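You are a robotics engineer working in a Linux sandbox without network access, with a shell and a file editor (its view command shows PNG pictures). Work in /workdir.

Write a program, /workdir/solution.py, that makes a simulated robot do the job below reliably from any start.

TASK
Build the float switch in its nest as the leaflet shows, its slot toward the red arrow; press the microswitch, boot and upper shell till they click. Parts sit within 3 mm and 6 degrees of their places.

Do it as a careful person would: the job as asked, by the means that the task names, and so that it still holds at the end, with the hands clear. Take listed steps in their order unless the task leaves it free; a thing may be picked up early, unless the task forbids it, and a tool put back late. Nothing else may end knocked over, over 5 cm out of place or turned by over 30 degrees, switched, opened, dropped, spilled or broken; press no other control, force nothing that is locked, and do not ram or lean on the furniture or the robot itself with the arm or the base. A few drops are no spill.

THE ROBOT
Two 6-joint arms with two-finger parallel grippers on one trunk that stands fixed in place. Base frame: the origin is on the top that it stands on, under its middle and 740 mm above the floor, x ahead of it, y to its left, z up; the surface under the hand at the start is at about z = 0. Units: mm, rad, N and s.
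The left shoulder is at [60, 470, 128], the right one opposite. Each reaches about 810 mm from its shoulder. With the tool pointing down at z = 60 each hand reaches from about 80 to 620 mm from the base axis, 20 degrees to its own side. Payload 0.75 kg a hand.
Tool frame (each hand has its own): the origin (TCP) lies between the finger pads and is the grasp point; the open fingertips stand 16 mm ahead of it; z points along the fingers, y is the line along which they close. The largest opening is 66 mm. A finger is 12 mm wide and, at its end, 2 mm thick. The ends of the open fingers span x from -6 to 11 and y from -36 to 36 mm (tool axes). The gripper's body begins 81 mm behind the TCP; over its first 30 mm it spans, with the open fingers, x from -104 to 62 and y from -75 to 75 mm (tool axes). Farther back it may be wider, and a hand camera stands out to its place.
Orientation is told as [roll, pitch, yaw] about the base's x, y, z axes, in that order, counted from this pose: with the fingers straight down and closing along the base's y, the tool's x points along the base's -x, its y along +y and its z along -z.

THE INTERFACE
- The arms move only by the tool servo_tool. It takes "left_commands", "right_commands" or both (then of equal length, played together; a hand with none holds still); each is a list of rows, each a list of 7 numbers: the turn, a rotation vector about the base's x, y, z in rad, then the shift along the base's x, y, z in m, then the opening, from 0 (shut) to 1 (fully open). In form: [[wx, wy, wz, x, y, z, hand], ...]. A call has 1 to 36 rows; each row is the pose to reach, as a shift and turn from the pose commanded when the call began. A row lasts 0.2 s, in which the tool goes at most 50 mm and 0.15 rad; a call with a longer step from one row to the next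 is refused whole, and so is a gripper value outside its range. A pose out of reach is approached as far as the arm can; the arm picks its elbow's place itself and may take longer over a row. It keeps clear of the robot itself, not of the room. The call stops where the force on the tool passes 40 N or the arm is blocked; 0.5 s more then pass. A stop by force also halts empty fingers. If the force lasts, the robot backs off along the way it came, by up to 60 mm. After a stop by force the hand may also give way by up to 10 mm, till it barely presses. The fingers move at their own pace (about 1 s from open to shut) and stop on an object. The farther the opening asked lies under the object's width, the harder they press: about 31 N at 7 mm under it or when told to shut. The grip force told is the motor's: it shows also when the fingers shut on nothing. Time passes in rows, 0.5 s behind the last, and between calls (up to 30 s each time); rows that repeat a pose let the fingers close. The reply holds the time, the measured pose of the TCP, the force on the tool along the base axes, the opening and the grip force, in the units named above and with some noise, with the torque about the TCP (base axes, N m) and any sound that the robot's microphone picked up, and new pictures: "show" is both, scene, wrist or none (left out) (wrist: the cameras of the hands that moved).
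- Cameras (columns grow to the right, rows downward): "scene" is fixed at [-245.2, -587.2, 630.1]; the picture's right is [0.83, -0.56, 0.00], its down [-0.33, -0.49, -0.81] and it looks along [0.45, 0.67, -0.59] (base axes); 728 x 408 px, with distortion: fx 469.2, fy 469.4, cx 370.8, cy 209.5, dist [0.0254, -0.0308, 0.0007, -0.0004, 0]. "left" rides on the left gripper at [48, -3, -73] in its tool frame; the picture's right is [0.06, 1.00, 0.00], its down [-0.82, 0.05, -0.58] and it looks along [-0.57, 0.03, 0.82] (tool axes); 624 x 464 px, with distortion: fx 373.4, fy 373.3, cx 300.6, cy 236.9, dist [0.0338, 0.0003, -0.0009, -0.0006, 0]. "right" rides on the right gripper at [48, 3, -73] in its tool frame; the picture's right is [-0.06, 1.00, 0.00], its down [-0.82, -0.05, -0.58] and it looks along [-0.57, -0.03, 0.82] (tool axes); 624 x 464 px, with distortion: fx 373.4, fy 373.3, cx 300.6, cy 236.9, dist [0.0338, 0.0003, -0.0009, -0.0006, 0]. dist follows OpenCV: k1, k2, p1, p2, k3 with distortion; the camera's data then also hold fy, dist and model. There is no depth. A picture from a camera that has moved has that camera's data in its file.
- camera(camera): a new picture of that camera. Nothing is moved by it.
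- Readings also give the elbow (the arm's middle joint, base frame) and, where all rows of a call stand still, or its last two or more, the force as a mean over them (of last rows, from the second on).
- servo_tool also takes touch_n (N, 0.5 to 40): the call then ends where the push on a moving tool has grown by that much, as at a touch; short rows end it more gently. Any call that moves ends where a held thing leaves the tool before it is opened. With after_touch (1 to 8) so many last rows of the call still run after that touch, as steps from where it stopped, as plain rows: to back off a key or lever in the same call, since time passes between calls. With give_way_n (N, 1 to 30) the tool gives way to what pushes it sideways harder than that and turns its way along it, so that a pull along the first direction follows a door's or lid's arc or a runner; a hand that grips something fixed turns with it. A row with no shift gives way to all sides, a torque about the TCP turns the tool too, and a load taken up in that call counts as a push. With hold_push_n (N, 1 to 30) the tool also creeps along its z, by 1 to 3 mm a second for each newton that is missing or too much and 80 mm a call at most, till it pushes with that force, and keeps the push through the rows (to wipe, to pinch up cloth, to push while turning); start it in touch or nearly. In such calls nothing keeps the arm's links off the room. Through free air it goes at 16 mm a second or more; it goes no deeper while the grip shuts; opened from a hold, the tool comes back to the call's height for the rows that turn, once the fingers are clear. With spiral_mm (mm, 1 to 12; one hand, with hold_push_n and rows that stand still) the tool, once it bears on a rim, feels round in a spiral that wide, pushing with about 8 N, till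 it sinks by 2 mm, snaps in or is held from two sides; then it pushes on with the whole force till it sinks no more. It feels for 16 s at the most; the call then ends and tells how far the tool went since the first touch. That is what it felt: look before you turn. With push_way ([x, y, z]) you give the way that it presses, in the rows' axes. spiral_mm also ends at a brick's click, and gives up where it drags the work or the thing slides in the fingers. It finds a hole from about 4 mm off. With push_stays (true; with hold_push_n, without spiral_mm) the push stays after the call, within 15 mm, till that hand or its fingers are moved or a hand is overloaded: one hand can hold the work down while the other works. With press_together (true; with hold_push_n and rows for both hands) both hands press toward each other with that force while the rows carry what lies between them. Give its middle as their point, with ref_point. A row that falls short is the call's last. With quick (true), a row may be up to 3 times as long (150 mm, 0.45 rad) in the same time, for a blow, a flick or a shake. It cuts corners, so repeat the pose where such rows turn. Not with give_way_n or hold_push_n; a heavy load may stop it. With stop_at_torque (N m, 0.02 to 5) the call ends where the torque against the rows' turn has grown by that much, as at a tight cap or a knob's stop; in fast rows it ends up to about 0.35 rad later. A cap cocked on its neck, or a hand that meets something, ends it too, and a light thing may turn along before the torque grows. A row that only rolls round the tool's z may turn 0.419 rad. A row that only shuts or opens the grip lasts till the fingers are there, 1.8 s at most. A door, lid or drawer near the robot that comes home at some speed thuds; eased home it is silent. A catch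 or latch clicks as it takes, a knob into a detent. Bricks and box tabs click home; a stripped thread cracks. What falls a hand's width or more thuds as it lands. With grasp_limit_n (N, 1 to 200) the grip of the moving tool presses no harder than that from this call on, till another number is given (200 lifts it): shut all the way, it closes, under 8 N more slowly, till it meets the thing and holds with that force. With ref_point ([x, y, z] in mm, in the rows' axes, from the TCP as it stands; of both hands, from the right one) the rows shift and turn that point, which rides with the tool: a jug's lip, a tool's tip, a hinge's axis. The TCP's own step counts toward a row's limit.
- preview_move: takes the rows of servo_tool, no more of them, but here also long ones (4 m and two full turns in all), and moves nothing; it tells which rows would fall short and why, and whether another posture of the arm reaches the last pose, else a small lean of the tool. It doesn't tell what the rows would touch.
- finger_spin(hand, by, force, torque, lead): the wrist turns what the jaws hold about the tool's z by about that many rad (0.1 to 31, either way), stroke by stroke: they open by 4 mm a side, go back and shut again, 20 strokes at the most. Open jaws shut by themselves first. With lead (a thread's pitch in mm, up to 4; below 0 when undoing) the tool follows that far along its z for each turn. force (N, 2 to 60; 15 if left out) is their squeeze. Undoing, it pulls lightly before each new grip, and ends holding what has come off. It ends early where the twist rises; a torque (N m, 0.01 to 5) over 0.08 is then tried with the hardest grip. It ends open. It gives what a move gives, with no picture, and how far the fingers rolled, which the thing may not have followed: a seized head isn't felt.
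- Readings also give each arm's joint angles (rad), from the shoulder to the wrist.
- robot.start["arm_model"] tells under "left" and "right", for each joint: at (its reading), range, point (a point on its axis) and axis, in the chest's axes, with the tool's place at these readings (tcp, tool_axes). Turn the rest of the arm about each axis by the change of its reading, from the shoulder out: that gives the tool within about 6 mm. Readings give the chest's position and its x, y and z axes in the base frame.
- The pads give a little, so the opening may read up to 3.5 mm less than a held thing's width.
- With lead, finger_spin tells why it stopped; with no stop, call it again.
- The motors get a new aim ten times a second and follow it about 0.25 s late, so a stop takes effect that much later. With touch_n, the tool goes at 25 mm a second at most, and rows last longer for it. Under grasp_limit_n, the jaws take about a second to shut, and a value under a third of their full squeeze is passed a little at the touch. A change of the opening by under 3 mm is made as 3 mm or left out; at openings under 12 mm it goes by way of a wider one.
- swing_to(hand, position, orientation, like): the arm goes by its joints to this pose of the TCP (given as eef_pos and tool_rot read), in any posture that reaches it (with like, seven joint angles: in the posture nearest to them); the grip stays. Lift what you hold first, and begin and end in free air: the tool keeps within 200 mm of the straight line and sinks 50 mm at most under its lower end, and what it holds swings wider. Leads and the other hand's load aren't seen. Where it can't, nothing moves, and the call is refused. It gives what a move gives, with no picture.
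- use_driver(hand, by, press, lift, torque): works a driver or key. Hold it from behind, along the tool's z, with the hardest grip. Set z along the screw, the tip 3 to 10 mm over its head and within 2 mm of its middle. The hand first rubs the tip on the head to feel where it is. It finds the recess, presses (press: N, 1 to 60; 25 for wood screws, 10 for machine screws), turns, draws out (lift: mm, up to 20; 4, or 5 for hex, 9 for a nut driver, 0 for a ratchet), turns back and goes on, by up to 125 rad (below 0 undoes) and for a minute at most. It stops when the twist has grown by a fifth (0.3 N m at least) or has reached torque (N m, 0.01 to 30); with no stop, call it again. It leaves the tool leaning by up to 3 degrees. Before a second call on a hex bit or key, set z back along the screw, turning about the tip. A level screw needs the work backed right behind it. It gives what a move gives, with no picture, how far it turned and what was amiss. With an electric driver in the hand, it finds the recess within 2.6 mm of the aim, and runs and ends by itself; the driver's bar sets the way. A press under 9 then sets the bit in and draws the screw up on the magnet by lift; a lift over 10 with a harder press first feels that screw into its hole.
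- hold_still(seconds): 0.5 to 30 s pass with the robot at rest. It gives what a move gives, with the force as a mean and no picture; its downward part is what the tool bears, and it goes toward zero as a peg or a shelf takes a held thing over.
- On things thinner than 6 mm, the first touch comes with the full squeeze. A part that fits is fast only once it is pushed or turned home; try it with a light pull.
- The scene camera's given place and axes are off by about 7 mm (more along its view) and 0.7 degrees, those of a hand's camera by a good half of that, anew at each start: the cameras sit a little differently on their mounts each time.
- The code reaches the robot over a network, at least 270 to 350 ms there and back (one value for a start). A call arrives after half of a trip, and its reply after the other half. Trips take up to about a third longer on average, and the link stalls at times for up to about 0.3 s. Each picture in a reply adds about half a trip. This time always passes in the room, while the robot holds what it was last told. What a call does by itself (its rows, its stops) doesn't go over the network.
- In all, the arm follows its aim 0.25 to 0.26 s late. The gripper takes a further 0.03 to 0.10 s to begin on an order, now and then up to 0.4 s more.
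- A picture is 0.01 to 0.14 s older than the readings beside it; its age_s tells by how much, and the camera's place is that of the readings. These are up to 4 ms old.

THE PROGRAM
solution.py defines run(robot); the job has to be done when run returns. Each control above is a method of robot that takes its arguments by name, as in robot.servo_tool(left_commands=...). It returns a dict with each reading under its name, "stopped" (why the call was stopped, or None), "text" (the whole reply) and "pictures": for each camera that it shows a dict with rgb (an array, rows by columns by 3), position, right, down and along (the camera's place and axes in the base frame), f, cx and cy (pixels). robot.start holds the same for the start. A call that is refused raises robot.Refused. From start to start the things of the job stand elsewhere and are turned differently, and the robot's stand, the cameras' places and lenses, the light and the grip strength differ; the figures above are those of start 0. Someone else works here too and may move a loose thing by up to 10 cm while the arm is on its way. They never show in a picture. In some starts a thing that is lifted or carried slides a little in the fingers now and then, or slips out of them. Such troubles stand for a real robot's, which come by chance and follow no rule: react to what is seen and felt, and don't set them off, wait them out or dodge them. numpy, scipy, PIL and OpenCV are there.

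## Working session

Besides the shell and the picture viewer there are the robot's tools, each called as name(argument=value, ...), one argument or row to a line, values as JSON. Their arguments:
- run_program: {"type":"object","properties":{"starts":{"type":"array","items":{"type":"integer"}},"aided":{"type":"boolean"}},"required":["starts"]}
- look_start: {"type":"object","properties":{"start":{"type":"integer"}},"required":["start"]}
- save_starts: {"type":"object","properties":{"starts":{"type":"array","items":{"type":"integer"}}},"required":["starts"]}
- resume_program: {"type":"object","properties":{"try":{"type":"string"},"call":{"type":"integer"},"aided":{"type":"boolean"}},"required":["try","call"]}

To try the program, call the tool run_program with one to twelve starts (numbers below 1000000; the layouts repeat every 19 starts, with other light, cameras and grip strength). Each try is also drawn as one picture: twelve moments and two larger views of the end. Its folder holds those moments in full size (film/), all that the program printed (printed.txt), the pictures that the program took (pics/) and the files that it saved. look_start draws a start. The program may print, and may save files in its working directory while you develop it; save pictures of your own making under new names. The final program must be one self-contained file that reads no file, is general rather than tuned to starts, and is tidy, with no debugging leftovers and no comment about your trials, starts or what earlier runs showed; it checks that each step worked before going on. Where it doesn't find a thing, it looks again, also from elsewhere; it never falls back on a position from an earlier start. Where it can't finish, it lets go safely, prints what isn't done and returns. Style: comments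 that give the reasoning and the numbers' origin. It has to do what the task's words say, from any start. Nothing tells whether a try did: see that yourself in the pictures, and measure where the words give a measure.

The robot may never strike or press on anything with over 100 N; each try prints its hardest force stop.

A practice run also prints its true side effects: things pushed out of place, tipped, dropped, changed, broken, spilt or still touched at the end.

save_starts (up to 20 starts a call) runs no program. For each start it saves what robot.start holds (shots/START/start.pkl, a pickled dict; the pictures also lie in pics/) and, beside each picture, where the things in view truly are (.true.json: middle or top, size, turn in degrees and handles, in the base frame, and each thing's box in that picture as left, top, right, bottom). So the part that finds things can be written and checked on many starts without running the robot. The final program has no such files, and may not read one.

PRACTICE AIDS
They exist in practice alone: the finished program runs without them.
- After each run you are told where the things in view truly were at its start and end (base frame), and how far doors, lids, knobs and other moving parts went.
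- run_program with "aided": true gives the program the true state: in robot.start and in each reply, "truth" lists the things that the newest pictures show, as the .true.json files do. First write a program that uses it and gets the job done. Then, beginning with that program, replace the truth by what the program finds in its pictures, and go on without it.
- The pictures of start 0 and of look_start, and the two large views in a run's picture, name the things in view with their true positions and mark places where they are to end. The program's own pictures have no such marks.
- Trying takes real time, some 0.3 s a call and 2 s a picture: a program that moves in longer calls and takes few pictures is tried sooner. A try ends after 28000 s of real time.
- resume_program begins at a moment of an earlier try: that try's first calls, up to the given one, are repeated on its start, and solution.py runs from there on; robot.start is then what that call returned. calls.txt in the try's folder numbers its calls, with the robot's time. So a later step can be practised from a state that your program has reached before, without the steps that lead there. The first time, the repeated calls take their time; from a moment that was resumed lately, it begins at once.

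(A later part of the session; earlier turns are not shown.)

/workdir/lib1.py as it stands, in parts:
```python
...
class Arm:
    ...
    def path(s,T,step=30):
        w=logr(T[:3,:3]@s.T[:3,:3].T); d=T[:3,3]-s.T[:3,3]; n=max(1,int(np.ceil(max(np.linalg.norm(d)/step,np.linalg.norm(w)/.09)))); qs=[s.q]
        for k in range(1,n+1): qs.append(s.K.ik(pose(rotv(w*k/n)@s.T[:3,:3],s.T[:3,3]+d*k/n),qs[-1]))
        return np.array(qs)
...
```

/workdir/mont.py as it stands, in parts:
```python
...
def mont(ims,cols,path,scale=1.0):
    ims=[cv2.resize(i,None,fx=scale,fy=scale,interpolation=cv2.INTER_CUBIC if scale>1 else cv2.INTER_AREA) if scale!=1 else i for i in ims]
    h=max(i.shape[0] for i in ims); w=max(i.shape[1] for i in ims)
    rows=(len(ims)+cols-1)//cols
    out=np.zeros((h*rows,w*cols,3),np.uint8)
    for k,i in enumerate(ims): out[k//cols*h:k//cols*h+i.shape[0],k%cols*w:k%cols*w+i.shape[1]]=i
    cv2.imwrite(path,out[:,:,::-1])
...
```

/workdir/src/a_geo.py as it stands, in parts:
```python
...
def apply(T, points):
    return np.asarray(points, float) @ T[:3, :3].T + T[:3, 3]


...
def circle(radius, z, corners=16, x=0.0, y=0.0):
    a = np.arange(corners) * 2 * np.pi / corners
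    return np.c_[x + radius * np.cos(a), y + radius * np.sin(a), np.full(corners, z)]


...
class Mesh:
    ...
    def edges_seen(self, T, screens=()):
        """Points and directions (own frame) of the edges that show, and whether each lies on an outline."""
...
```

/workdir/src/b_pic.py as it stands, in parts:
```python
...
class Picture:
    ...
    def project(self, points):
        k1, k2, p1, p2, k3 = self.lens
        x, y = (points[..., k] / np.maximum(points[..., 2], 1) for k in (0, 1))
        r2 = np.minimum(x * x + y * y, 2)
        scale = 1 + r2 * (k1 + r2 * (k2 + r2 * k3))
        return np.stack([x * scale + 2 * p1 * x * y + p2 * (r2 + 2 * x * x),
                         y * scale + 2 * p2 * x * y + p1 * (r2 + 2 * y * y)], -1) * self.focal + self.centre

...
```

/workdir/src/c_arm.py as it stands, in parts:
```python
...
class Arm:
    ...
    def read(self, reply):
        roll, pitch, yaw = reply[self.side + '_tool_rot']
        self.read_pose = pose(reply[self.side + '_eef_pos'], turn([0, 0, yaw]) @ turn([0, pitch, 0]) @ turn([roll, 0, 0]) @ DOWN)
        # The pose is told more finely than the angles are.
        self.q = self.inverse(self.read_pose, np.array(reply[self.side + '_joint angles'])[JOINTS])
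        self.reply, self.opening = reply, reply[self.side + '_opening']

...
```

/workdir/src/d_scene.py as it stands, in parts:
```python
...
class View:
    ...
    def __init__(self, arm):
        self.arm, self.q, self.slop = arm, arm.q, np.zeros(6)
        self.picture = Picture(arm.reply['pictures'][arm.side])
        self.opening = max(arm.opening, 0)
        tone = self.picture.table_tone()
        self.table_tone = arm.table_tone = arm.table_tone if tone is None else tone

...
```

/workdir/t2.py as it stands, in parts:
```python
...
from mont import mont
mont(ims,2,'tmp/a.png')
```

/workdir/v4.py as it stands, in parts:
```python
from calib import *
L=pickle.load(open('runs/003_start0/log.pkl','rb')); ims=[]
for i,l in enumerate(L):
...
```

run_program(
  starts=[11,13,16,4],
  aided=true,
)

```text
start 11: the program ran to its end; ended at 151 s after 53 calls; force stops 0; side effects: none; picture: runs/008_start11/film.png
truly, at the start (base frame, mm): lower float shell middle [340.0, -69.0, 8.0], turned 88.0 degrees; ballast weight middle [198.0, 7.0, 12.0], turned 65.0 degrees; ball cage middle [271.0, 161.0, 11.0], turned -5.0 degrees; steel ball middle [255.0, -90.0, 18.0], turned -41.0 degrees; microswitch middle [145.0, -157.0, 6.0], turned 176.0 degrees; cable boot middle [230.0, -302.0, 11.0], turned -107.0 degrees; upper float shell middle [10.0, -135.0, 16.0], turned -96.0 degrees; float switch leaflet middle [534.0, -91.0, 133.0], turned -100.0 degrees
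truly, at the end (base frame, mm): lower float shell middle [340.0, -69.0, 8.0], turned 88.0 degrees; ballast weight middle [198.0, 7.0, 12.0], turned 65.0 degrees; ball cage middle [271.0, 161.0, 11.0], turned -5.0 degrees; steel ball middle [255.0, -90.0, 18.0], turned -41.0 degrees; microswitch middle [145.0, -157.0, 6.0], turned 176.0 degrees; cable boot middle [230.0, -302.0, 11.0], turned -107.0 degrees; upper float shell middle [10.0, -135.0, 16.0], turned -96.0 degrees; float switch leaflet middle [534.0, -91.0, 133.0], turned -100.0 degrees
2.9, 2.5, 3.6]
right_torque: [-0.22, 0.21, -0.01]
right_opening: 66.0
right_grip_force: 0.1
right_joint angles: [0.639, -0.175, 0.0, 1.56, 0.002, 1.765, 0.637]
right_elbow: [64.9, -466.0, 433.8]
chest position: [0.1, -0.0, 128.0]
chest axes: [[1.0, 0.0001, 0.0], [-0.0001, 1.0, 0.0], [0.0, 0.0, 1.0]] [ 3.9 17.8  0.8 -0.5 -5.6  2.7]
rce: [6.8, 5.3, 7.0]
right_torque: [-0.13, 0.36, -0.04]
right_opening: 66.0
right_grip_force: 0.1
right_joint angles: [0.534, -0.421, 0.0, 1.826, -0.002, 1.761, 0.531]
right_elbow: [0.9, -505.0, 426.0]
chest position: [0.1, -0.0, 128.0]
chest axes: [[1.0, 0.0, 0.0], [0.0, 1.0, 0.0], [0.0, 0.0, 1.0]] [ 8.9 23.6 -3.1 -2.5  3.   6.3]
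fingers 30.0 0.99 [-1.7  0.6 -0.4]
fingers 66.0 0.99 [-1.9  0.4 -0.6]
  nest 0.18 0.59 0.18 [ 209.1 -100.7    8. ]
  nest 0.18 0.34 0.22 [ 271.1 -112.3    8. ]
  nest 0.08 0.26 0.08 [244.  -77.4   8. ]
fingers 30.0 0.99 [ 6.3  4.7 -1.5]
fingers 66.0 0.99 [ 6.4  4.9 -1.7]
  nest 0.09 0.3 0.22 [263.3  23.2   8. ]
  nest 0.27 0.87 0.9 [ 240.1 -112.3    8. ]
  nest 0.27 0.83 0.74 [ 244.  -112.3    8. ]
  nest 0.19 0.78 0.43 [ 224.6 -120.     8. ]
  nest 0.53 0.81 1.0 [ 228.5 -116.2    8. ]
  nest 0.47 0.85 1.0 [ 232.3 -116.2    8. ]
  nest 0.29 0.87 0.92 [ 232.3 -112.3    8. ]
  nest 0.38 0.79 0.9 [ 236.2 -131.7    8. ]
0 0 [  3.2  -6.4   9.3 -32.2  29.2 -26. ] [ 6.4  4.8 -1.8] [ 0.   0.6  1.5  1.4  1.  -0. ] [ 0.2 -0.1 -0.   0.   0.1 -0.1]
  nest 0.27 0.89 0.77 [ 236.2 -131.7    8. ]
50 0 [  3.1   1.5   2.  -31.4  30.8 -28.2] [ 6.4  4.8 -1.8] [ 0.  -0.2 -0.4  1.9 -0.3  0. ] [-0.2  0.   0.  -0.  -0.   0. ]
  nest 0.32 0.87 0.68 [ 236.2 -127.8    8. ]
100 0 [  3.1  -1.9   2.  -31.6  29.  -27. ] [ 6.4  4.8 -1.9] [0.  0.6 3.3 5.4 6.1 0. ] [-0.4 -0.   0.4 -0.4  0.3 -0.1]
  nest 0.31 0.85 0.66 [ 236.2 -131.7    8. ]
100 0 [  3.1  -3.6   4.2 -31.9  28.3 -26.7] [ 6.4  4.8 -2. ] [0.  1.  2.7 5.7 7.  0. ] [ 0.2 -0.   0.2 -0.2  0.2 -0.2]
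  nest 0.37 0.79 0.82 [ 236.2 -135.5    8. ]
0 20 [  3.2  -2.3   3.5 -32.8  27.4 -25.6] [ 6.4  4.7 -2. ] [ 0.   0.   3.6  2.4  4.  -0. ] [ 0.5  0.   0.1 -0.1 -0.1 -0.3]
  nest 0.48 0.82 0.69 [ 236.2 -135.5    8. ]
-50 0 [  3.2  -2.    4.  -33.2  27.5 -24.6] [ 6.5  4.6 -2.1] [ 0.  -0.1  3.1  2.5  2.6 -0. ] [ 0.3  0.   0.  -0.3  0.1  0. ]
  nest 0.37 0.78 0.81 [ 236.2 -135.5    8. ]
0 0 [  3.2  -7.4   6.2 -33.1  27.4 -25.2] [ 6.5  4.7 -2.1] [ 0.   3.2  2.8  4.3  3.1 -0. ] [ 0.2  0.4 -0.   0.2 -0.1  0.1]

start 13: the program ran to its end; ended at 188 s after 61 calls; force stops 0; side effects: none; picture: runs/008_start13/film.png
truly, at the start (base frame, mm): lower float shell middle [248.0, 84.0, 8.0], turned -90.0 degrees; ballast weight middle [314.0, 61.0, 12.0], turned 101.0 degrees; ball cage middle [87.0, 54.0, 11.0], turned 55.0 degrees; steel ball middle [253.0, 102.0, 14.0], turned 179.0 degrees; microswitch middle [211.0, -194.0, 6.0], turned -108.0 degrees; cable boot middle [266.0, -245.0, 11.0], turned 17.0 degrees; upper float shell middle [115.0, -125.0, 16.0], turned 31.0 degrees; float switch leaflet middle [509.0, -82.0, 133.0], turned -72.0 degrees
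truly, at the end (base frame, mm): lower float shell middle [248.0, 84.0, 8.0], turned -90.0 degrees; ballast weight middle [314.0, 61.0, 12.0], turned 101.0 degrees; ball cage middle [87.0, 54.0, 11.0], turned 55.0 degrees; steel ball middle [253.0, 102.0, 14.0], turned 179.0 degrees; microswitch middle [211.0, -194.0, 6.0], turned -108.0 degrees; cable boot middle [266.0, -245.0, 11.0], turned 17.0 degrees; upper float shell middle [115.0, -125.0, 16.0], turned 31.0 degrees; float switch leaflet middle [509.0, -82.0, 133.0], turned -72.0 degrees
32, -0.02]
right_opening: 65.9
right_grip_force: 0.1
right_joint angles: [0.532, -0.422, 0.0, 1.824, -0.002, 1.761, 0.529]
right_elbow: [0.9, -505.0, 425.9]
chest position: [-0.0, 0.1, 128.1]
chest axes: [[1.0, 0.0, 0.0], [0.0, 1.0, 0.0], [0.0, 0.0, 1.0]] [ 6.  23.3 -5.9 -0.8  5.1  4.8]
fingers 30.1 0.99 [-3.   0.4  3.1]
fingers 65.9 0.99 [-3.3  0.4  3.4]
  nest 0.13 0.24 0.13 [387.2  42.6   8. ]
  nest 0.25 0.73 0.62 [290.4 -58.1   8. ]
  nest 0.17 0.18 0.23 [290.4 -85.2   8. ]
  nest 0.31 0.76 0.8 [298.2 -65.8   8. ]
  nest 0.2 0.29 0.53 [259.4 -62.    8. ]
  nest 0.27 0.82 0.73 [286.6 -85.2   8. ]
50 20 [ -4.1   7.5 -11.3   9.5 -14.  -48.6] [-3.3  0.3  3.3] [ 0.   1.1 -1.7  7.1 -0.5  0. ] [ 0.  -0.   0.  -0.1 -0.   0. ]
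  nest 0.34 0.76 0.7 [294.3 -89.1   8. ]
100 0 [ -4.3  -9.1  -0.8   5.5 -16.1 -60.1] [-3.3  0.6  3.3] [0.  3.7 6.4 2.9 5.6 0. ] [ 0.1  0.   0.2 -0.1  0.4 -0.2]
  nest 0.35 0.52 0.64 [290.4 -89.1   8. ]
100 10 [ -4.6  -6.  -11.9   6.2 -14.2 -60.7] [-3.4  0.7  3.2] [ 0.   4.  11.9 -2.7 21.   0. ] [-1.2  0.5  3.1 -1.   3.6 -0.3]
  nest 0.22 0.16 0.53 [263.3 -96.8   8. ]
  nest 0.19 0.12 0.62 [271.1 -96.8   8. ]
fingers 30.1 0.99 [-2.5  0.9  8.2]
fingers 65.9 1.0 [-2.9  1.   8.7]
  nest 0.28 0.8 0.89 [286.6 -77.4   8. ]
  nest 0.23 0.8 0.4 [282.7 -81.3   8. ]
  nest 0.21 0.79 0.45 [278.8 -85.2   8. ]
  nest 0.54 0.83 1.0 [274.9 -89.1   8. ]
  nest 0.45 0.83 1.0 [274.9 -85.2   8. ]
  nest 0.42 0.83 1.0 [274.9 -81.3   8. ]
  nest 0.23 0.47 0.58 [ 259.4 -108.4    8. ]
  nest 0.32 0.62 0.76 [286.6 -85.2   8. ]
50 0 [ 26.5  -4.3  -0.5 -48.1  -5.5 -17. ] [-2.9  0.7  8.7] [ 0.   4.   0.2 -0.3  0.8 -0. ] [ 0.2  0.1  0.   0.2  0.2 -0.3]
  nest 0.39 0.9 0.75 [286.6 -77.4   8. ]
100 0 [ 27.5 -36.   18.4 -47.8 -21.8 -17.5] [-3.   0.6  8.4] [ 0.  10.8 14.9  4.1 20.6  0. ] [-1.5 -0.3  0.6 -1.2  0.8 -0. ]
  nest 0.35 0.9 0.68 [282.7 -85.2   8. ]
100 0 [ 26.  -42.7  21.7 -47.1 -21.7 -19.8] [-3.   0.6  8.4] [ 0.  13.4 15.6  0.2 26.2  0. ] [-0.7 -0.2  1.4 -0.3  1.5  0.2]
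  nest 0.37 0.83 0.81 [278.8 -89.1   8. ]
0 0 [ 22.  -25.7  13.2 -47.8 -12.7 -28.7] [-2.8  0.9  8.4] [ 0.   8.9  8.7 -0.  30.9  0. ] [ 0.4 -0.4  0.3  0.   0.9  0.3]
  nest 0.39 0.84 0.66 [282.7 -85.2   8. ]
-50 0 [ 21.3 -23.3  23.2 -48.4 -12.  -30.8] [-2.8  0.8  8.6] [ 0.   7.2 -1.3  1.7 21.1  0. ] [-0.3 -0.2  1.  -0.6  1.1 -0.1]
  nest 0.33 0.62 0.81 [282.7 -89.1   8. ]
0 0 [ 18.9 -24.7  22.7 -48.5  -7.5 -35.8] [-2.8  0.8  8.5] [ 0.   9.1 -3.   7.5 -2.7 -0. ] [-0.2  0.1  1.2  0.7  2.   0.7]

start 16: the program ran to its end; ended at 187 s after 61 calls; force stops 0; side effects: none; picture: runs/008_start16/film.png
truly, at the start (base frame, mm): lower float shell middle [250.0, 221.0, 8.0], turned -29.0 degrees; ballast weight middle [276.0, 306.0, 12.0], turned -81.0 degrees; ball cage middle [197.0, 18.0, 11.0], turned 86.0 degrees; steel ball middle [292.0, 197.0, 22.0], turned 171.0 degrees; microswitch middle [311.0, -116.0, 6.0], turned -88.0 degrees; cable boot middle [297.0, -308.0, 11.0], turned -102.0 degrees; upper float shell middle [202.0, -93.0, 16.0], turned 150.0 degrees; float switch leaflet middle [453.0, 147.0, 133.0], turned -91.0 degrees
truly, at the end (base frame, mm): lower float shell middle [250.0, 221.0, 8.0], turned -29.0 degrees; ballast weight middle [276.0, 306.0, 12.0], turned -81.0 degrees; ball cage middle [197.0, 18.0, 11.0], turned 86.0 degrees; steel ball middle [292.0, 197.0, 22.0], turned 171.0 degrees; microswitch middle [311.0, -116.0, 6.0], turned -88.0 degrees; cable boot middle [297.0, -308.0, 11.0], turned -102.0 degrees; upper float shell middle [202.0, -93.0, 16.0], turned 150.0 degrees; float switch leaflet middle [453.0, 147.0, 133.0], turned -91.0 degrees
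 0.32 0.27 0.94 [395. 151.   8.]
  nest 0.31 0.33 0.61 [391.1 147.1   8. ]
  nest 0.33 0.29 0.7 [398.8 151.    8. ]
  nest 0.25 0.25 0.74 [391.1 147.1   8. ]
  nest 0.4 0.74 0.93 [278.8  27.1   8. ]
  nest 0.38 0.75 0.75 [274.9  23.2   8. ]
  nest 0.39 0.76 0.96 [278.8  23.2   8. ]
  nest 0.34 0.28 1.0 [398.8 147.1   8. ]
  nest 0.38 0.79 0.81 [290.4  23.2   8. ]
0 0 [  5.1   0.8   0.2 -38.2 -19.1   2.9] [ 7.  -0.9 -5.6] [ 0.  -1.1  0.8 -1.   0.  -0. ] [ 0.1 -0.   0.1 -0.1  0.1 -0.1]
  nest 0.32 0.92 0.7 [294.3  27.1   8. ]
50 0 [  5.    6.   -3.  -37.6 -20.9  -3.5] [ 7.  -1.1 -5.6] [ 0.  -2.2 -0.9  1.1  1.9 -0. ] [ 0.   0.  -0.2 -0.  -0.3  0. ]
  nest 0.38 0.77 0.63 [294.3  23.2   8. ]
100 0 [  5.1   2.6  -1.4 -39.6 -22.   -6.2] [ 6.9 -1.  -5.6] [ 0.  -1.7  1.9  3.6  7.  -0. ] [-0.   0.   0.2 -0.1  0.2  0. ]
  nest 0.39 0.77 0.59 [294.3  27.1   8. ]
100 0 [  5.1   3.1  -1.4 -39.6 -22.8  -4.8] [ 6.9 -1.  -5.6] [ 0.  -2.1  2.1  3.2  7.4 -0. ] [ 0.3 -0.1  0.2  0.1  0.2 -0. ]
  nest 0.47 0.79 0.79 [294.3  23.2   8. ]
0 0 [  5.2   2.   -4.5 -40.3 -20.5  -9.9] [ 7.  -1.  -5.7] [ 0.  -1.   3.6  5.2  8.6 -0. ] [ 0.4 -0.3 -0.1  0.   0.2  0. ]
  nest 0.34 0.82 0.75 [294.3  23.2   8. ]
0 10 [  5.2  -2.   -2.7 -40.2 -20.1 -10.9] [ 7.1 -1.1 -5.7] [ 0.   0.9  3.4  8.1  6.2 -0. ] [0.5 0.3 0.1 0.4 0.2 0.1]
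fingers 29.9 0.99 [-3.6 -6.   3.6]
fingers 66.0 0.99 [-3.5 -6.   3.2]
  nest 0.14 0.31 0.12 [329.1  27.1   8. ]
  nest 0.17 0.74 0.3 [321.4   7.7   8. ]
  nest 0.1 0.2 0.28 [274.9 -65.8   8. ]
  nest 0.17 0.23 0.19 [344.6  -7.7   8. ]
  nest 0.35 0.21 1.0 [336.9   3.9   8. ]
  nest 0.34 0.2 1.0 [340.8  -3.9   8. ]
  nest 0.34 0.81 0.85 [302.   15.5   8. ]
  nest 0.28 0.16 0.63 [329.1   7.7   8. ]
  nest 0.34 0.76 0.82 [271.1  19.4   8. ]
0 0 [-16.5   4.3 -11.3  34.4  17.4 -44.6] [-3.5 -6.   3.1] [ 0.  -1.1  2.1 -2.8  2.  -0. ] [-0.  -0.   0.4 -0.3  0.4 -0.1]
  nest 0.26 0.15 0.6 [321.4   0.    8. ]
  nest 0.28 0.14 0.83 [340.8  50.3   8. ]
  nest 0.24 0.33 0.6 [302.   19.4   8. ]
  nest 0.39 0.78 0.79 [290.4  19.4   8. ]
0 30 [-16.1   2.6  -6.1  30.   10.5 -49.8] [-3.6 -6.   3. ] [ 0.  -2.2  3.9 -3.2  4.7 -0. ] [ 0.3  0.1  0.2 -0.3  0.1 -0.3]
  nest 0.39 0.8 0.61 [290.4  23.2   8. ]
-50 0 [-13.8  -3.7  -3.5  29.7  13.2 -46.1] [-3.5 -6.2  3.1] [ 0.   0.5  4.1 -5.6  3.  -0. ] [ 0.1  0.1  0.1 -0.4  0.2 -0.1]
  nest 0.32 0.77 0.74 [286.6  19.4   8. ]
0 20 [-14.1  -4.2  -4.1  29.8  13.6 -46.6] [-3.5 -6.2  3.1] [ 0.   0.6  5.  -4.6  1.8 -0. ] [-0.3 -0.1  0.2 -0.   0.4 -0.1]

start 4: the program ran to its end; ended at 188 s after 61 calls; force stops 0; side effects: none; picture: runs/008_start4/film.png
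truly, at the start (base frame, mm): lower float shell middle [123.0, 303.0, 8.0], turned 132.0 degrees; ballast weight middle [159.0, 69.0, 12.0], turned -96.0 degrees; ball cage middle [101.0, 14.0, 11.0], turned -25.0 degrees; steel ball middle [112.0, 119.0, 10.0], turned -90.0 degrees; microswitch middle [297.0, 172.0, 6.0], turned -12.0 degrees; cable boot middle [305.0, -72.0, 11.0], turned 11.0 degrees; upper float shell middle [136.0, -179.0, 16.0], turned -126.0 degrees; float switch leaflet middle [463.0, 142.0, 133.0], turned -94.0 degrees
truly, at the end (base frame, mm): lower float shell middle [123.0, 303.0, 8.0], turned 132.0 degrees; ballast weight middle [159.0, 69.0, 12.0], turned -96.0 degrees; ball cage middle [101.0, 14.0, 11.0], turned -25.0 degrees; steel ball middle [112.0, 119.0, 10.0], turned -90.0 degrees; microswitch middle [297.0, 172.0, 6.0], turned -12.0 degrees; cable boot middle [305.0, -72.0, 11.0], turned 11.0 degrees; upper float shell middle [136.0, -179.0, 16.0], turned -126.0 degrees; float switch leaflet middle [463.0, 142.0, 133.0], turned -94.0 degrees
61, 0.525]
right_elbow: [0.1, -505.1, 426.1]
chest position: [0.1, 0.1, 127.9]
chest axes: [[1.0, 0.0, 0.0], [0.0, 1.0, 0.0], [0.0, 0.0, 1.0]] [ 3.7 20.5 -4.1  1.8  4.6  1. ]
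fingers 30.0 0.99 [ 0.6  1.1 -2.9]
fingers 66.0 0.99 [ 0.7  1.  -3.3]
  nest 0.17 0.6 0.26 [213.   89.1   8. ]
  nest 0.42 0.84 1.0 [236.2  58.1   8. ]
  nest 0.18 0.19 0.89 [213.   42.6   8. ]
  nest 0.37 0.77 0.79 [228.5  65.8   8. ]
0 0 [ 0.8 -6.2  8.9 -7.1 27.7 -8.6] [ 0.6  1.1 -3.4] [ 0.  -2.8  3.   6.5  1.8  0. ] [ 0.5 -0.   0.   0.2  0.1 -0.2]
  nest 0.31 0.9 0.71 [232.3  73.6   8. ]
50 0 [  0.9   2.8  -0.1  -8.4  31.3 -14.7] [ 0.7  1.1 -3.3] [ 0.  -1.4 -3.5  4.2 -1.3 -0. ] [ 0.4 -0.   0.3  0.2  0.1 -0.1]
  nest 0.33 0.76 0.65 [236.2  69.7   8. ]
100 0 [  0.9   3.2  -2.   -8.7  32.1 -14.5] [ 0.7  1.1 -3.4] [ 0.  -1.4 -2.3  4.1  4.4 -0. ] [-0.2 -0.   0.2 -0.   0.2  0.1]
  nest 0.33 0.75 0.6 [232.3  73.6   8. ]
100 0 [  0.9   2.4  -0.8  -9.1  31.8 -14.8] [ 0.6  1.1 -3.4] [ 0.  -1.4 -2.6  4.   3.6 -0. ] [-0.3 -0.1 -0.3 -0.4 -0.2 -0.1]
  nest 0.3 0.61 0.75 [232.3  65.8   8. ]
0 0 [  1.   24.  -18.2 -11.1  33.3  -7.2] [ 0.6  1.4 -3.4] [  0.   -7.5  -3.2 -24.8   4.1  -0. ] [-0.3  0.2  0.9 -1.1  0.6  0.3]
fingers 30.0 0.99 [-0.7 -3.5  4.2]
fingers 66.0 0.99 [-0.9 -3.2  4.1]
  nest 0.12 0.81 0.28 [263.3  46.5   8. ]
  nest 0.14 0.57 0.18 [305.9 -58.1   8. ]
  nest 0.14 0.17 0.44 [ 158.8 -464.7    8. ]
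  nest 0.23 0.83 0.58 [259.4  54.2   8. ]
  nest 0.24 0.84 0.55 [267.2  58.1   8. ]
  nest 0.22 0.17 0.75 [294.3  54.2   8. ]
  nest 0.49 0.79 0.91 [236.2  62.    8. ]
0 10 [-14.4 -44.4  33.7  69.6  -6.5 -28. ] [-0.8 -3.4  4.2] [ 0.   2.5 15.6  3.1  0.   0. ] [0.2 0.2 0.2 0.2 0.  0.1]
  nest 0.33 0.89 0.8 [232.3  69.7   8. ]
50 10 [-20.4 -22.2  11.5  66.4   6.2 -43.8] [-0.9 -3.5  4.1] [ 0.   3.1  3.8 16.1 -0.3 -0. ] [ 0.2  0.4  0.5  0.   0.3 -0.2]
  nest 0.3 0.88 0.67 [236.2  69.7   8. ]
100 0 [-19.8 -24.   16.   66.7   4.2 -43.8] [-0.8 -3.5  4.1] [ 0.   3.6  0.8 15.3 -4.7  0. ] [ 0.3 -0.3 -0.4  0.  -0.3 -0.2]
  nest 0.28 0.87 0.66 [240.1  73.6   8. ]
100 0 [-19.3 -20.2  12.3  66.6   4.8 -43.3] [-0.9 -3.4  4.1] [ 0.   2.7  0.8 13.  -3.2  0. ] [ 0.3 -0.1  0.2  0.1  0.3  0. ]
  nest 0.4 0.85 0.65 [236.2  69.7   8. ]
-50 0 [-18.5 -17.5  12.2  65.9   5.5 -41.8] [-0.9 -3.5  4.1] [ 0.   2.4 -2.4 13.5 -3.6 -0. ] [0.5 0.3 0.3 0.3 0.2 0.5]
  nest 0.38 0.76 0.79 [236.2  69.7   8. ]
0 30 [-18.2 -18.7  13.3  66.7   4.3 -40.5] [-1.  -3.5  4.1] [ 0.   2.6 -2.1 16.7 -6.3 -0. ] [0.1 0.1 0.1 0.7 0.  0.1]
```

```bash
cd /workdir; ls runs; cat runs/008_start11/printed.txt | cut -c1-200
```

```text
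002_start0
003_start0
004_start0
004_start19
005_start0
006_start0
007_start1
008_start11
008_start13
008_start16
008_start4
2.9, 2.5, 3.6]
right_torque: [-0.22, 0.21, -0.01]
right_opening: 66.0
right_grip_force: 0.1
right_joint angles: [0.639, -0.175, 0.0, 1.56, 0.002, 1.765, 0.637]
right_elbow: [64.9, -466.0, 433.8]
chest position: [0.1, -0.0, 128.0]
chest axes: [[1.0, 0.0001, 0.0], [-0.0001, 1.0, 0.0], [0.0, 0.0, 1.0]] [ 3.9 17.8  0.8 -0.5 -5.6  2.7]
rce: [6.8, 5.3, 7.0]
right_torque: [-0.13, 0.36, -0.04]
right_opening: 66.0
right_grip_force: 0.1
right_joint angles: [0.534, -0.421, 0.0, 1.826, -0.002, 1.761, 0.531]
right_elbow: [0.9, -505.0, 426.0]
chest position: [0.1, -0.0, 128.0]
chest axes: [[1.0, 0.0, 0.0], [0.0, 1.0, 0.0], [0.0, 0.0, 1.0]] [ 8.9 23.6 -3.1 -2.5  3.   6.3]
fingers 30.0 0.99 [-1.7  0.6 -0.4]
fingers 66.0 0.99 [-1.9  0.4 -0.6]
  nest 0.18 0.59 0.18 [ 209.1 -100.7    8. ]
  nest 0.18 0.34 0.22 [ 271.1 -112.3    8. ]
  nest 0.08 0.26 0.08 [244.  -77.4   8. ]
fingers 30.0 0.99 [ 6.3  4.7 -1.5]
fingers 66.0 0.99 [ 6.4  4.9 -1.7]
  nest 0.09 0.3 0.22 [263.3  23.2   8. ]
  nest 0.27 0.87 0.9 [ 240.1 -112.3    8. ]
  nest 0.27 0.83 0.74 [ 244.  -112.3    8. ]
  nest 0.19 0.78 0.43 [ 224.6 -120.     8. ]
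  nest 0.53 0.81 1.0 [ 228.5 -116.2    8. ]
  nest 0.47 0.85 1.0 [ 232.3 -116.2    8. ]
  nest 0.29 0.87 0.92 [ 232.3 -112.3    8. ]
  nest 0.38 0.79 0.9 [ 236.2 -131.7    8. ]
0 0 [  3.2  -6.4   9.3 -32.2  29.2 -26. ] [ 6.4  4.8 -1.8] [ 0.   0.6  1.5  1.4  1.  -0. ] [ 0.2 -0.1 -0.   0.   0.1 -0.1]
  nest 0.27 0.89 0.77 [ 236.2 -131.7    8. ]
50 0 [  3.1   1.5   2.  -31.4  30.8 -28.2] [ 6.4  4.8 -1.8] [ 0.  -0.2 -0.4  1.9 -0.3  0. ] [-0.2  0.   0.  -0.  -0.   0. ]
  nest 0.32 0.87 0.68 [ 236.2 -127.8    8. ]
100 0 [  3.1  -1.9   2.  -31.6  29.  -27. ] [ 6.4  4.8 -1.9] [0.  0.6 3.3 5.4 6.1 0. ] [-0.4 -0.   0.4 -0.4  0.3 -0.1]
  nest 0.31 0.85 0.66 [ 236.2 -131.7    8. ]
100 0 [  3.1  -3.6   4.2 -31.9  28.3 -26.7] [ 6.4  4.8 -2. ] [0.  1.  2.7 5.7 7.  0. ] [ 0.2 -0.   0.2 -0.2  0.2 -0.2]
  nest 0.37 0.79 0.82 [ 236.2 -135.5    8. ]
0 20 [  3.2  -2.3   3.5 -32.8  27.4 -25.6] [ 6.4  4.7 -2. ] [ 0.   0.   3.6  2.4  4.  -0. ] [ 0.5  0.   0.1 -0.1 -0.1 -0.3]
  nest 0.48 0.82 0.69 [ 236.2 -135.5    8. ]
-50 0 [  3.2  -2.    4.  -33.2  27.5 -24.6] [ 6.5  4.6 -2.1] [ 0.  -0.1  3.1  2.5  2.6 -0. ] [ 0.3  0.   0.  -0.3  0.1  0. ]
  nest 0.37 0.78 0.81 [ 236.2 -135.5    8. ]
0 0 [  3.2  -7.4   6.2 -33.1  27.4 -25.2] [ 6.5  4.7 -2.1] [ 0.   3.2  2.8  4.3  3.1 -0. ] [ 0.2  0.4 -0.   0.2 -0.1  0.1]
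```

```bash
cd /workdir && cat > dv.py <<'E'
import sys,glob,os,pickle,time
from mont import mont,plot
def source(*names): return ''.join(open(f'/workdir/src/{n}.py').read() for n in names)
CORE=sorted(os.path.basename(f)[:-3] for f in glob.glob('/workdir/src/[a-h]_*.py'))
exec(compile(source(*CORE,'dev_log'),'core','exec'))
def load(run):
    d=glob.glob(f'/workdir/runs/{run}')[0]; L=pickle.load(open(d+'/log.pkl','rb'))
    for i,e in enumerate(L):
        e['i']=i
        if e['o']:
            for c,p in e['o']['pictures'].items():
                f=f'{d}/pics/{i:03d}_{c}.png'
                p['rgb']=np.ascontiguousarray(cv2.imread(f)[:,:,::-1])
    return L
def draw(pic,items,scale=3,box=None,pad=12):
    pts=[pic.project(apply(T,m.edges_seen(T)[0])) for m,T in items]
    if box is None:
        a=np.vstack(pts); box=np.r_[np.maximum(a.min(0)-pad,0),np.minimum(a.max(0)+pad,pic.size)].astype(int)
    box=np.array(box); im=cv2.resize(pic.rgb[box[1]:box[3],box[0]:box[2]],None,fx=scale,fy=scale,interpolation=cv2.INTER_CUBIC)
    for k,p in enumerate(pts):
        for u in (p-box[:2]+.5)*scale-.5: cv2.circle(im,tuple(int(v) for v in np.round(u*16)),int(5+3*scale),[(255,0,255),(0,90,255),(255,0,0)][k%3],-1,cv2.LINE_AA,4)
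    return im
def label(im,t):
    im=np.ascontiguousarray(im).copy(); cv2.putText(im,str(t),(3,14),0,.5,(0,0,0),3); cv2.putText(im,str(t),(3,14),0,.5,(255,255,255),1); return im
def sheet(run,idx,cols=4,scale=.6,box=(0,0,624,330),path='tmp/a.png'):
    d=glob.glob(f'/workdir/runs/{run}')[0]; ims=[]
    for i in idx:
        for f in glob.glob(f'{d}/pics/{i:03d}_*.png'): ims.append(label(cv2.resize(cv2.imread(f)[box[1]:box[3],box[0]:box[2],::-1],None,fx=scale,fy=scale,interpolation=cv2.INTER_AREA),os.path.basename(f)[:-4]))
    mont(ims,cols,path)
class Start:
    def __init__(s,L): s.start=L[0]['o']
E
python3 -c "
from dv import *
L=load('008_start11'); print([(e['i'],e['tag']) for e in L if e['o']['pictures']])
sheet('008_start11',[e['i'] for e in L if e['tag']=='survey'],4,.62,(0,0,624,400))"
```

```text
[ WARN:0@0.283] global loadsave.cpp:275 findDecoder imread_('/workdir/runs/008_start11/pics/005_left.png'): can't open/read file: check file path/integrity
Traceback (most recent call last):
  File "<string>", line 3, in <module>
    L=load('008_start11'); print([(e['i'],e['tag']) for e in L if e['o']['pictures']])
  File "/workdir/dv.py", line 13, in load
    p['rgb']=np.ascontiguousarray(cv2.imread(f)[:,:,::-1])
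                                  ~~~~~~~~~~~~~^^^^^^^^^^
TypeError: 'NoneType' object is not subscriptable
```

View /workdir/tmp/a.png

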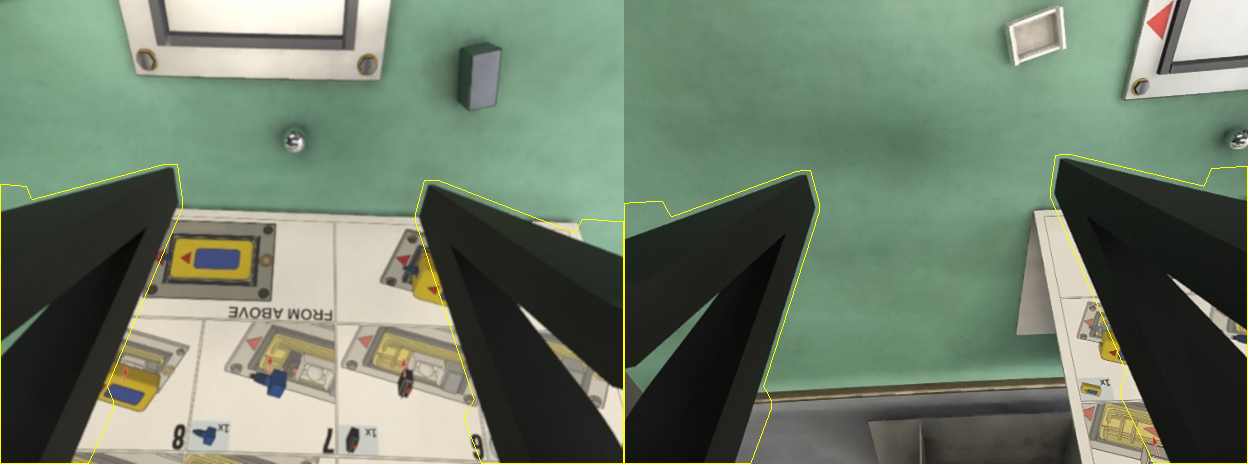

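```bash
cd /workdir && ls runs/008_start11/pics | grep png | tr '\n' ' '; head -12 runs/008_start11/calls.txt | cut -c1-150; python3 -c "
import pickle
L=pickle.load(open('runs/008_start11/log.pkl','rb')); print([(i,list(e['o']['pictures']),e['o']['clock']) for i,e in enumerate(L)][:14]); print(L[3]['o']['pictures'])"
```

```text
000_left.png 000_right.png 000_scene.png 003_left.png 004_left.png 006_left.png 007_left.png 009_left.png 010_left.png 011_left.png 013_left.png 014_left.png 015_left.png 017_left.png 018_left.png 021_left.png 023_left.png 025_left.png 027_right.png 028_right.png 029_right.png 031_right.png 032_right.png 033_right.png 035_right.png 036_right.png 038_right.png 039_right.png 040_right.png 042_right.png 043_right.png 045_right.png 046_right.png 048_right.png 049_right.png 052_right.png 053_right.png 056_right.png 057_right.png 060_right.png 061_right.png 064_right.png 065_right.png 068_right.png 069_right.png 072_right.png 1 2.0 s swing_to
2 3.3 s swing_to
3 5.0 s servo_tool
4 6.9 s servo_tool
5 9.7 s servo_tool
6 11.9 s servo_tool
7 14.1 s servo_tool
8 16.2 s servo_tool
9 19.6 s servo_tool
10 21.8 s servo_tool
11 24.0 s servo_tool
12 26.1 s servo_tool
[(0, ['scene', 'right', 'left'], 0.0), (1, [], 2.0), (2, [], 3.3), (3, ['left'], 5.0), (4, ['left'], 6.9), (5, ['left'], 9.7), (6, ['left'], 11.9), (7, ['left'], 14.1), (8, ['left'], 16.2), (9, ['left'], 19.6), (10, ['left'], 21.8), (11, ['left'], 24.0), (12, ['left'], 26.1), (13, ['left'], 30.2)]
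{'left': {'position': array([205.3, 356. , 349.6]), 'right': array([-0.0594,  0.9982,  0.0077]), 'down': array([0.8255, 0.0448, 0.5626]), 'along': array([ 0.5613,  0.0397, -0.8267]), 'f': 373.4, 'cx': 300.6, 'cy': 236.9, 'fy': 373.3, 'dist': array([ 0.0338,  0.0003, -0.0009, -0.0006,  0.    ]), 'model': 'radial', 'age_s': 0.032}}
```

```bash
cd /workdir && python3 - <<'E'
s=open('dv.py').read()
a=s.index('def load'); b=s.index('def draw')
s=s[:a]+'''def files(d,L):
    fs={c:sorted(glob.glob(f'{d}/pics/*_{c}.png'),key=lambda f:int(os.path.basename(f).split('_')[0])) for c in ('left','right','scene')}
    for i,e in enumerate(L):
        e['i']=i
        for c,p in (e['o']['pictures'].items() if e['o'] else ()): p['file']=fs[c].pop(0)
def rd(f): return np.ascontiguousarray(cv2.imread(f)[:,:,::-1])
def load(run,pics=True):
    d=glob.glob(f'/workdir/runs/{run}')[0]; L=pickle.load(open(d+'/log.pkl','rb')); files(d,L)
    for e in L:
        for c,p in (e['o']['pictures'].items() if e['o'] and pics else ()): p['rgb']=rd(p['file'])
    return L
'''+s[b:]
a=s.index('def sheet'); b=s.index('class Start')
s=s[:a]+'''def sheet(run,idx,cols=4,scale=.6,box=(0,0,624,330),path='tmp/a.png'):
    L=load(run,False); ims=[]
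    for i in idx:
        for c,p in (L[i]['o']['pictures'].items() if L[i]['o'] else ()): ims.append(label(cv2.resize(rd(p['file'])[box[1]:box[3],box[0]:box[2]],None,fx=scale,fy=scale,interpolation=cv2.INTER_AREA if scale<1 else cv2.INTER_CUBIC),f"{i}{c[0]} {L[i]['tag']}"))
    mont(ims,cols,path)
'''+s[b:]
open('dv.py','w').write(s)
E
python3 -c "
from dv import *
L=load('008_start11',False)
sheet('008_start11',[e['i'] for e in L if e['tag']=='survey'],4,.62,(0,0,624,400))"
```

```text
(no output)
```

View /workdir/tmp/a.png

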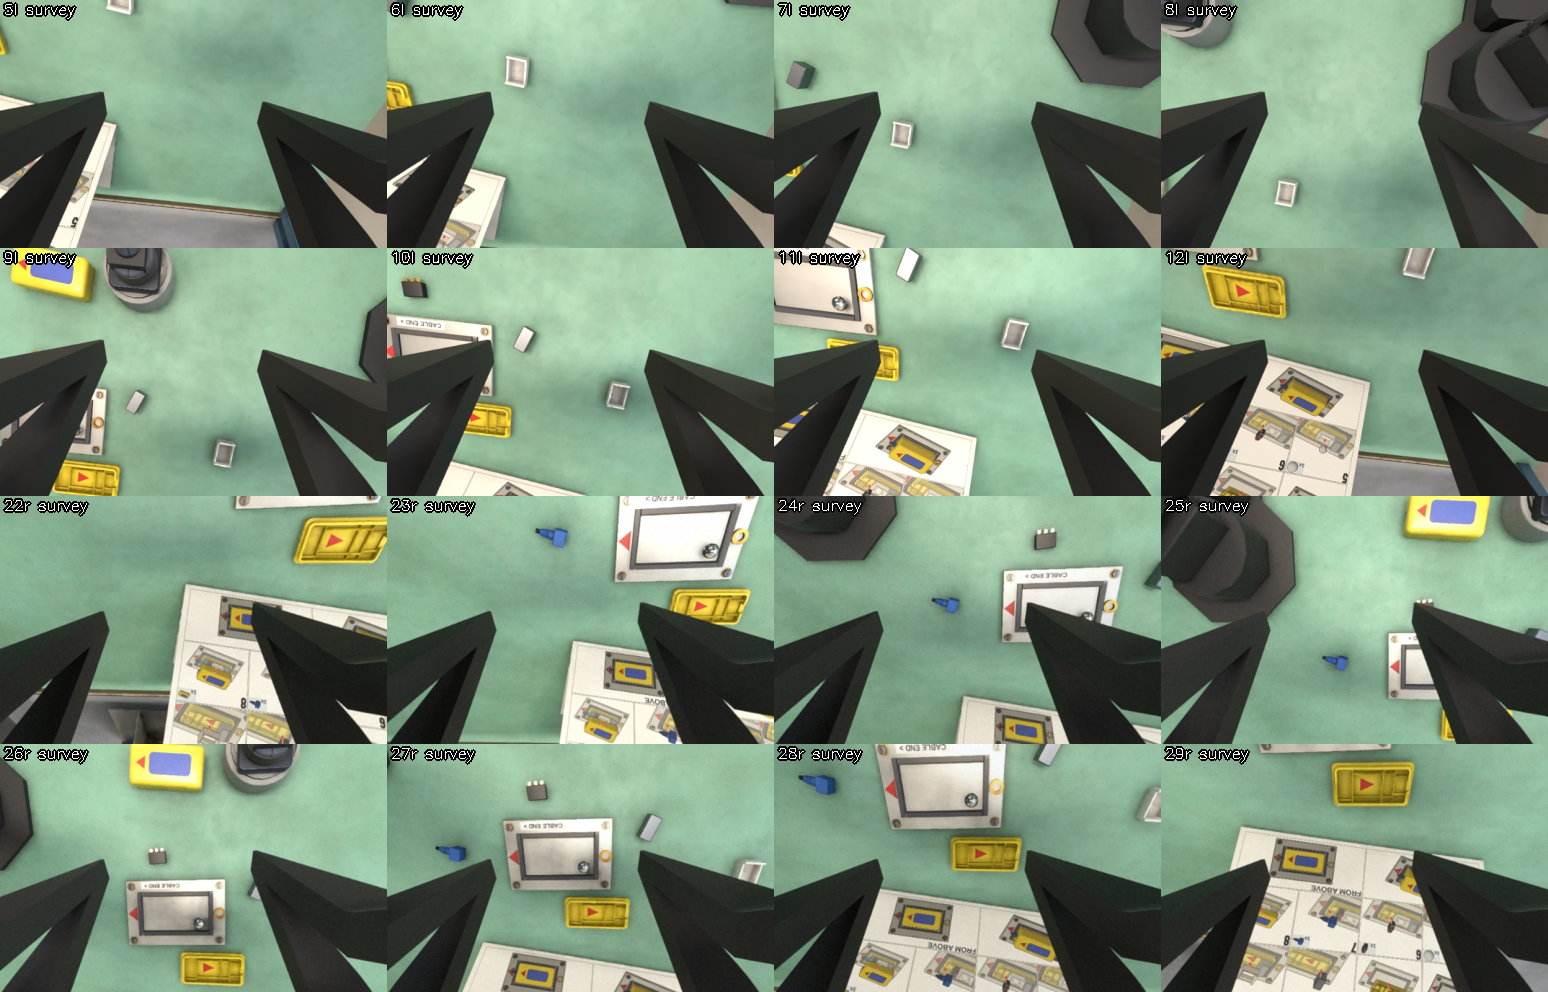

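```bash
cd /workdir && python3 -c "
from dv import *
ims=[]
for k in (11,13,16,4):
    L=load(f'008_start{k}',False)
    for n in ('ball','weight','microswitch','cage'):
        for e in L:
            if e['tag']=='part '+n:
                for p in e['o']['pictures'].values(): last=p
        ims.append(label(cv2.resize(rd(last['file'])[0:220,170:430],None,fx=1.4,fy=1.4,interpolation=cv2.INTER_CUBIC),f'{k} {n}'))
mont(ims,4,'tmp/a.png')"
```

```text
(no output)
```

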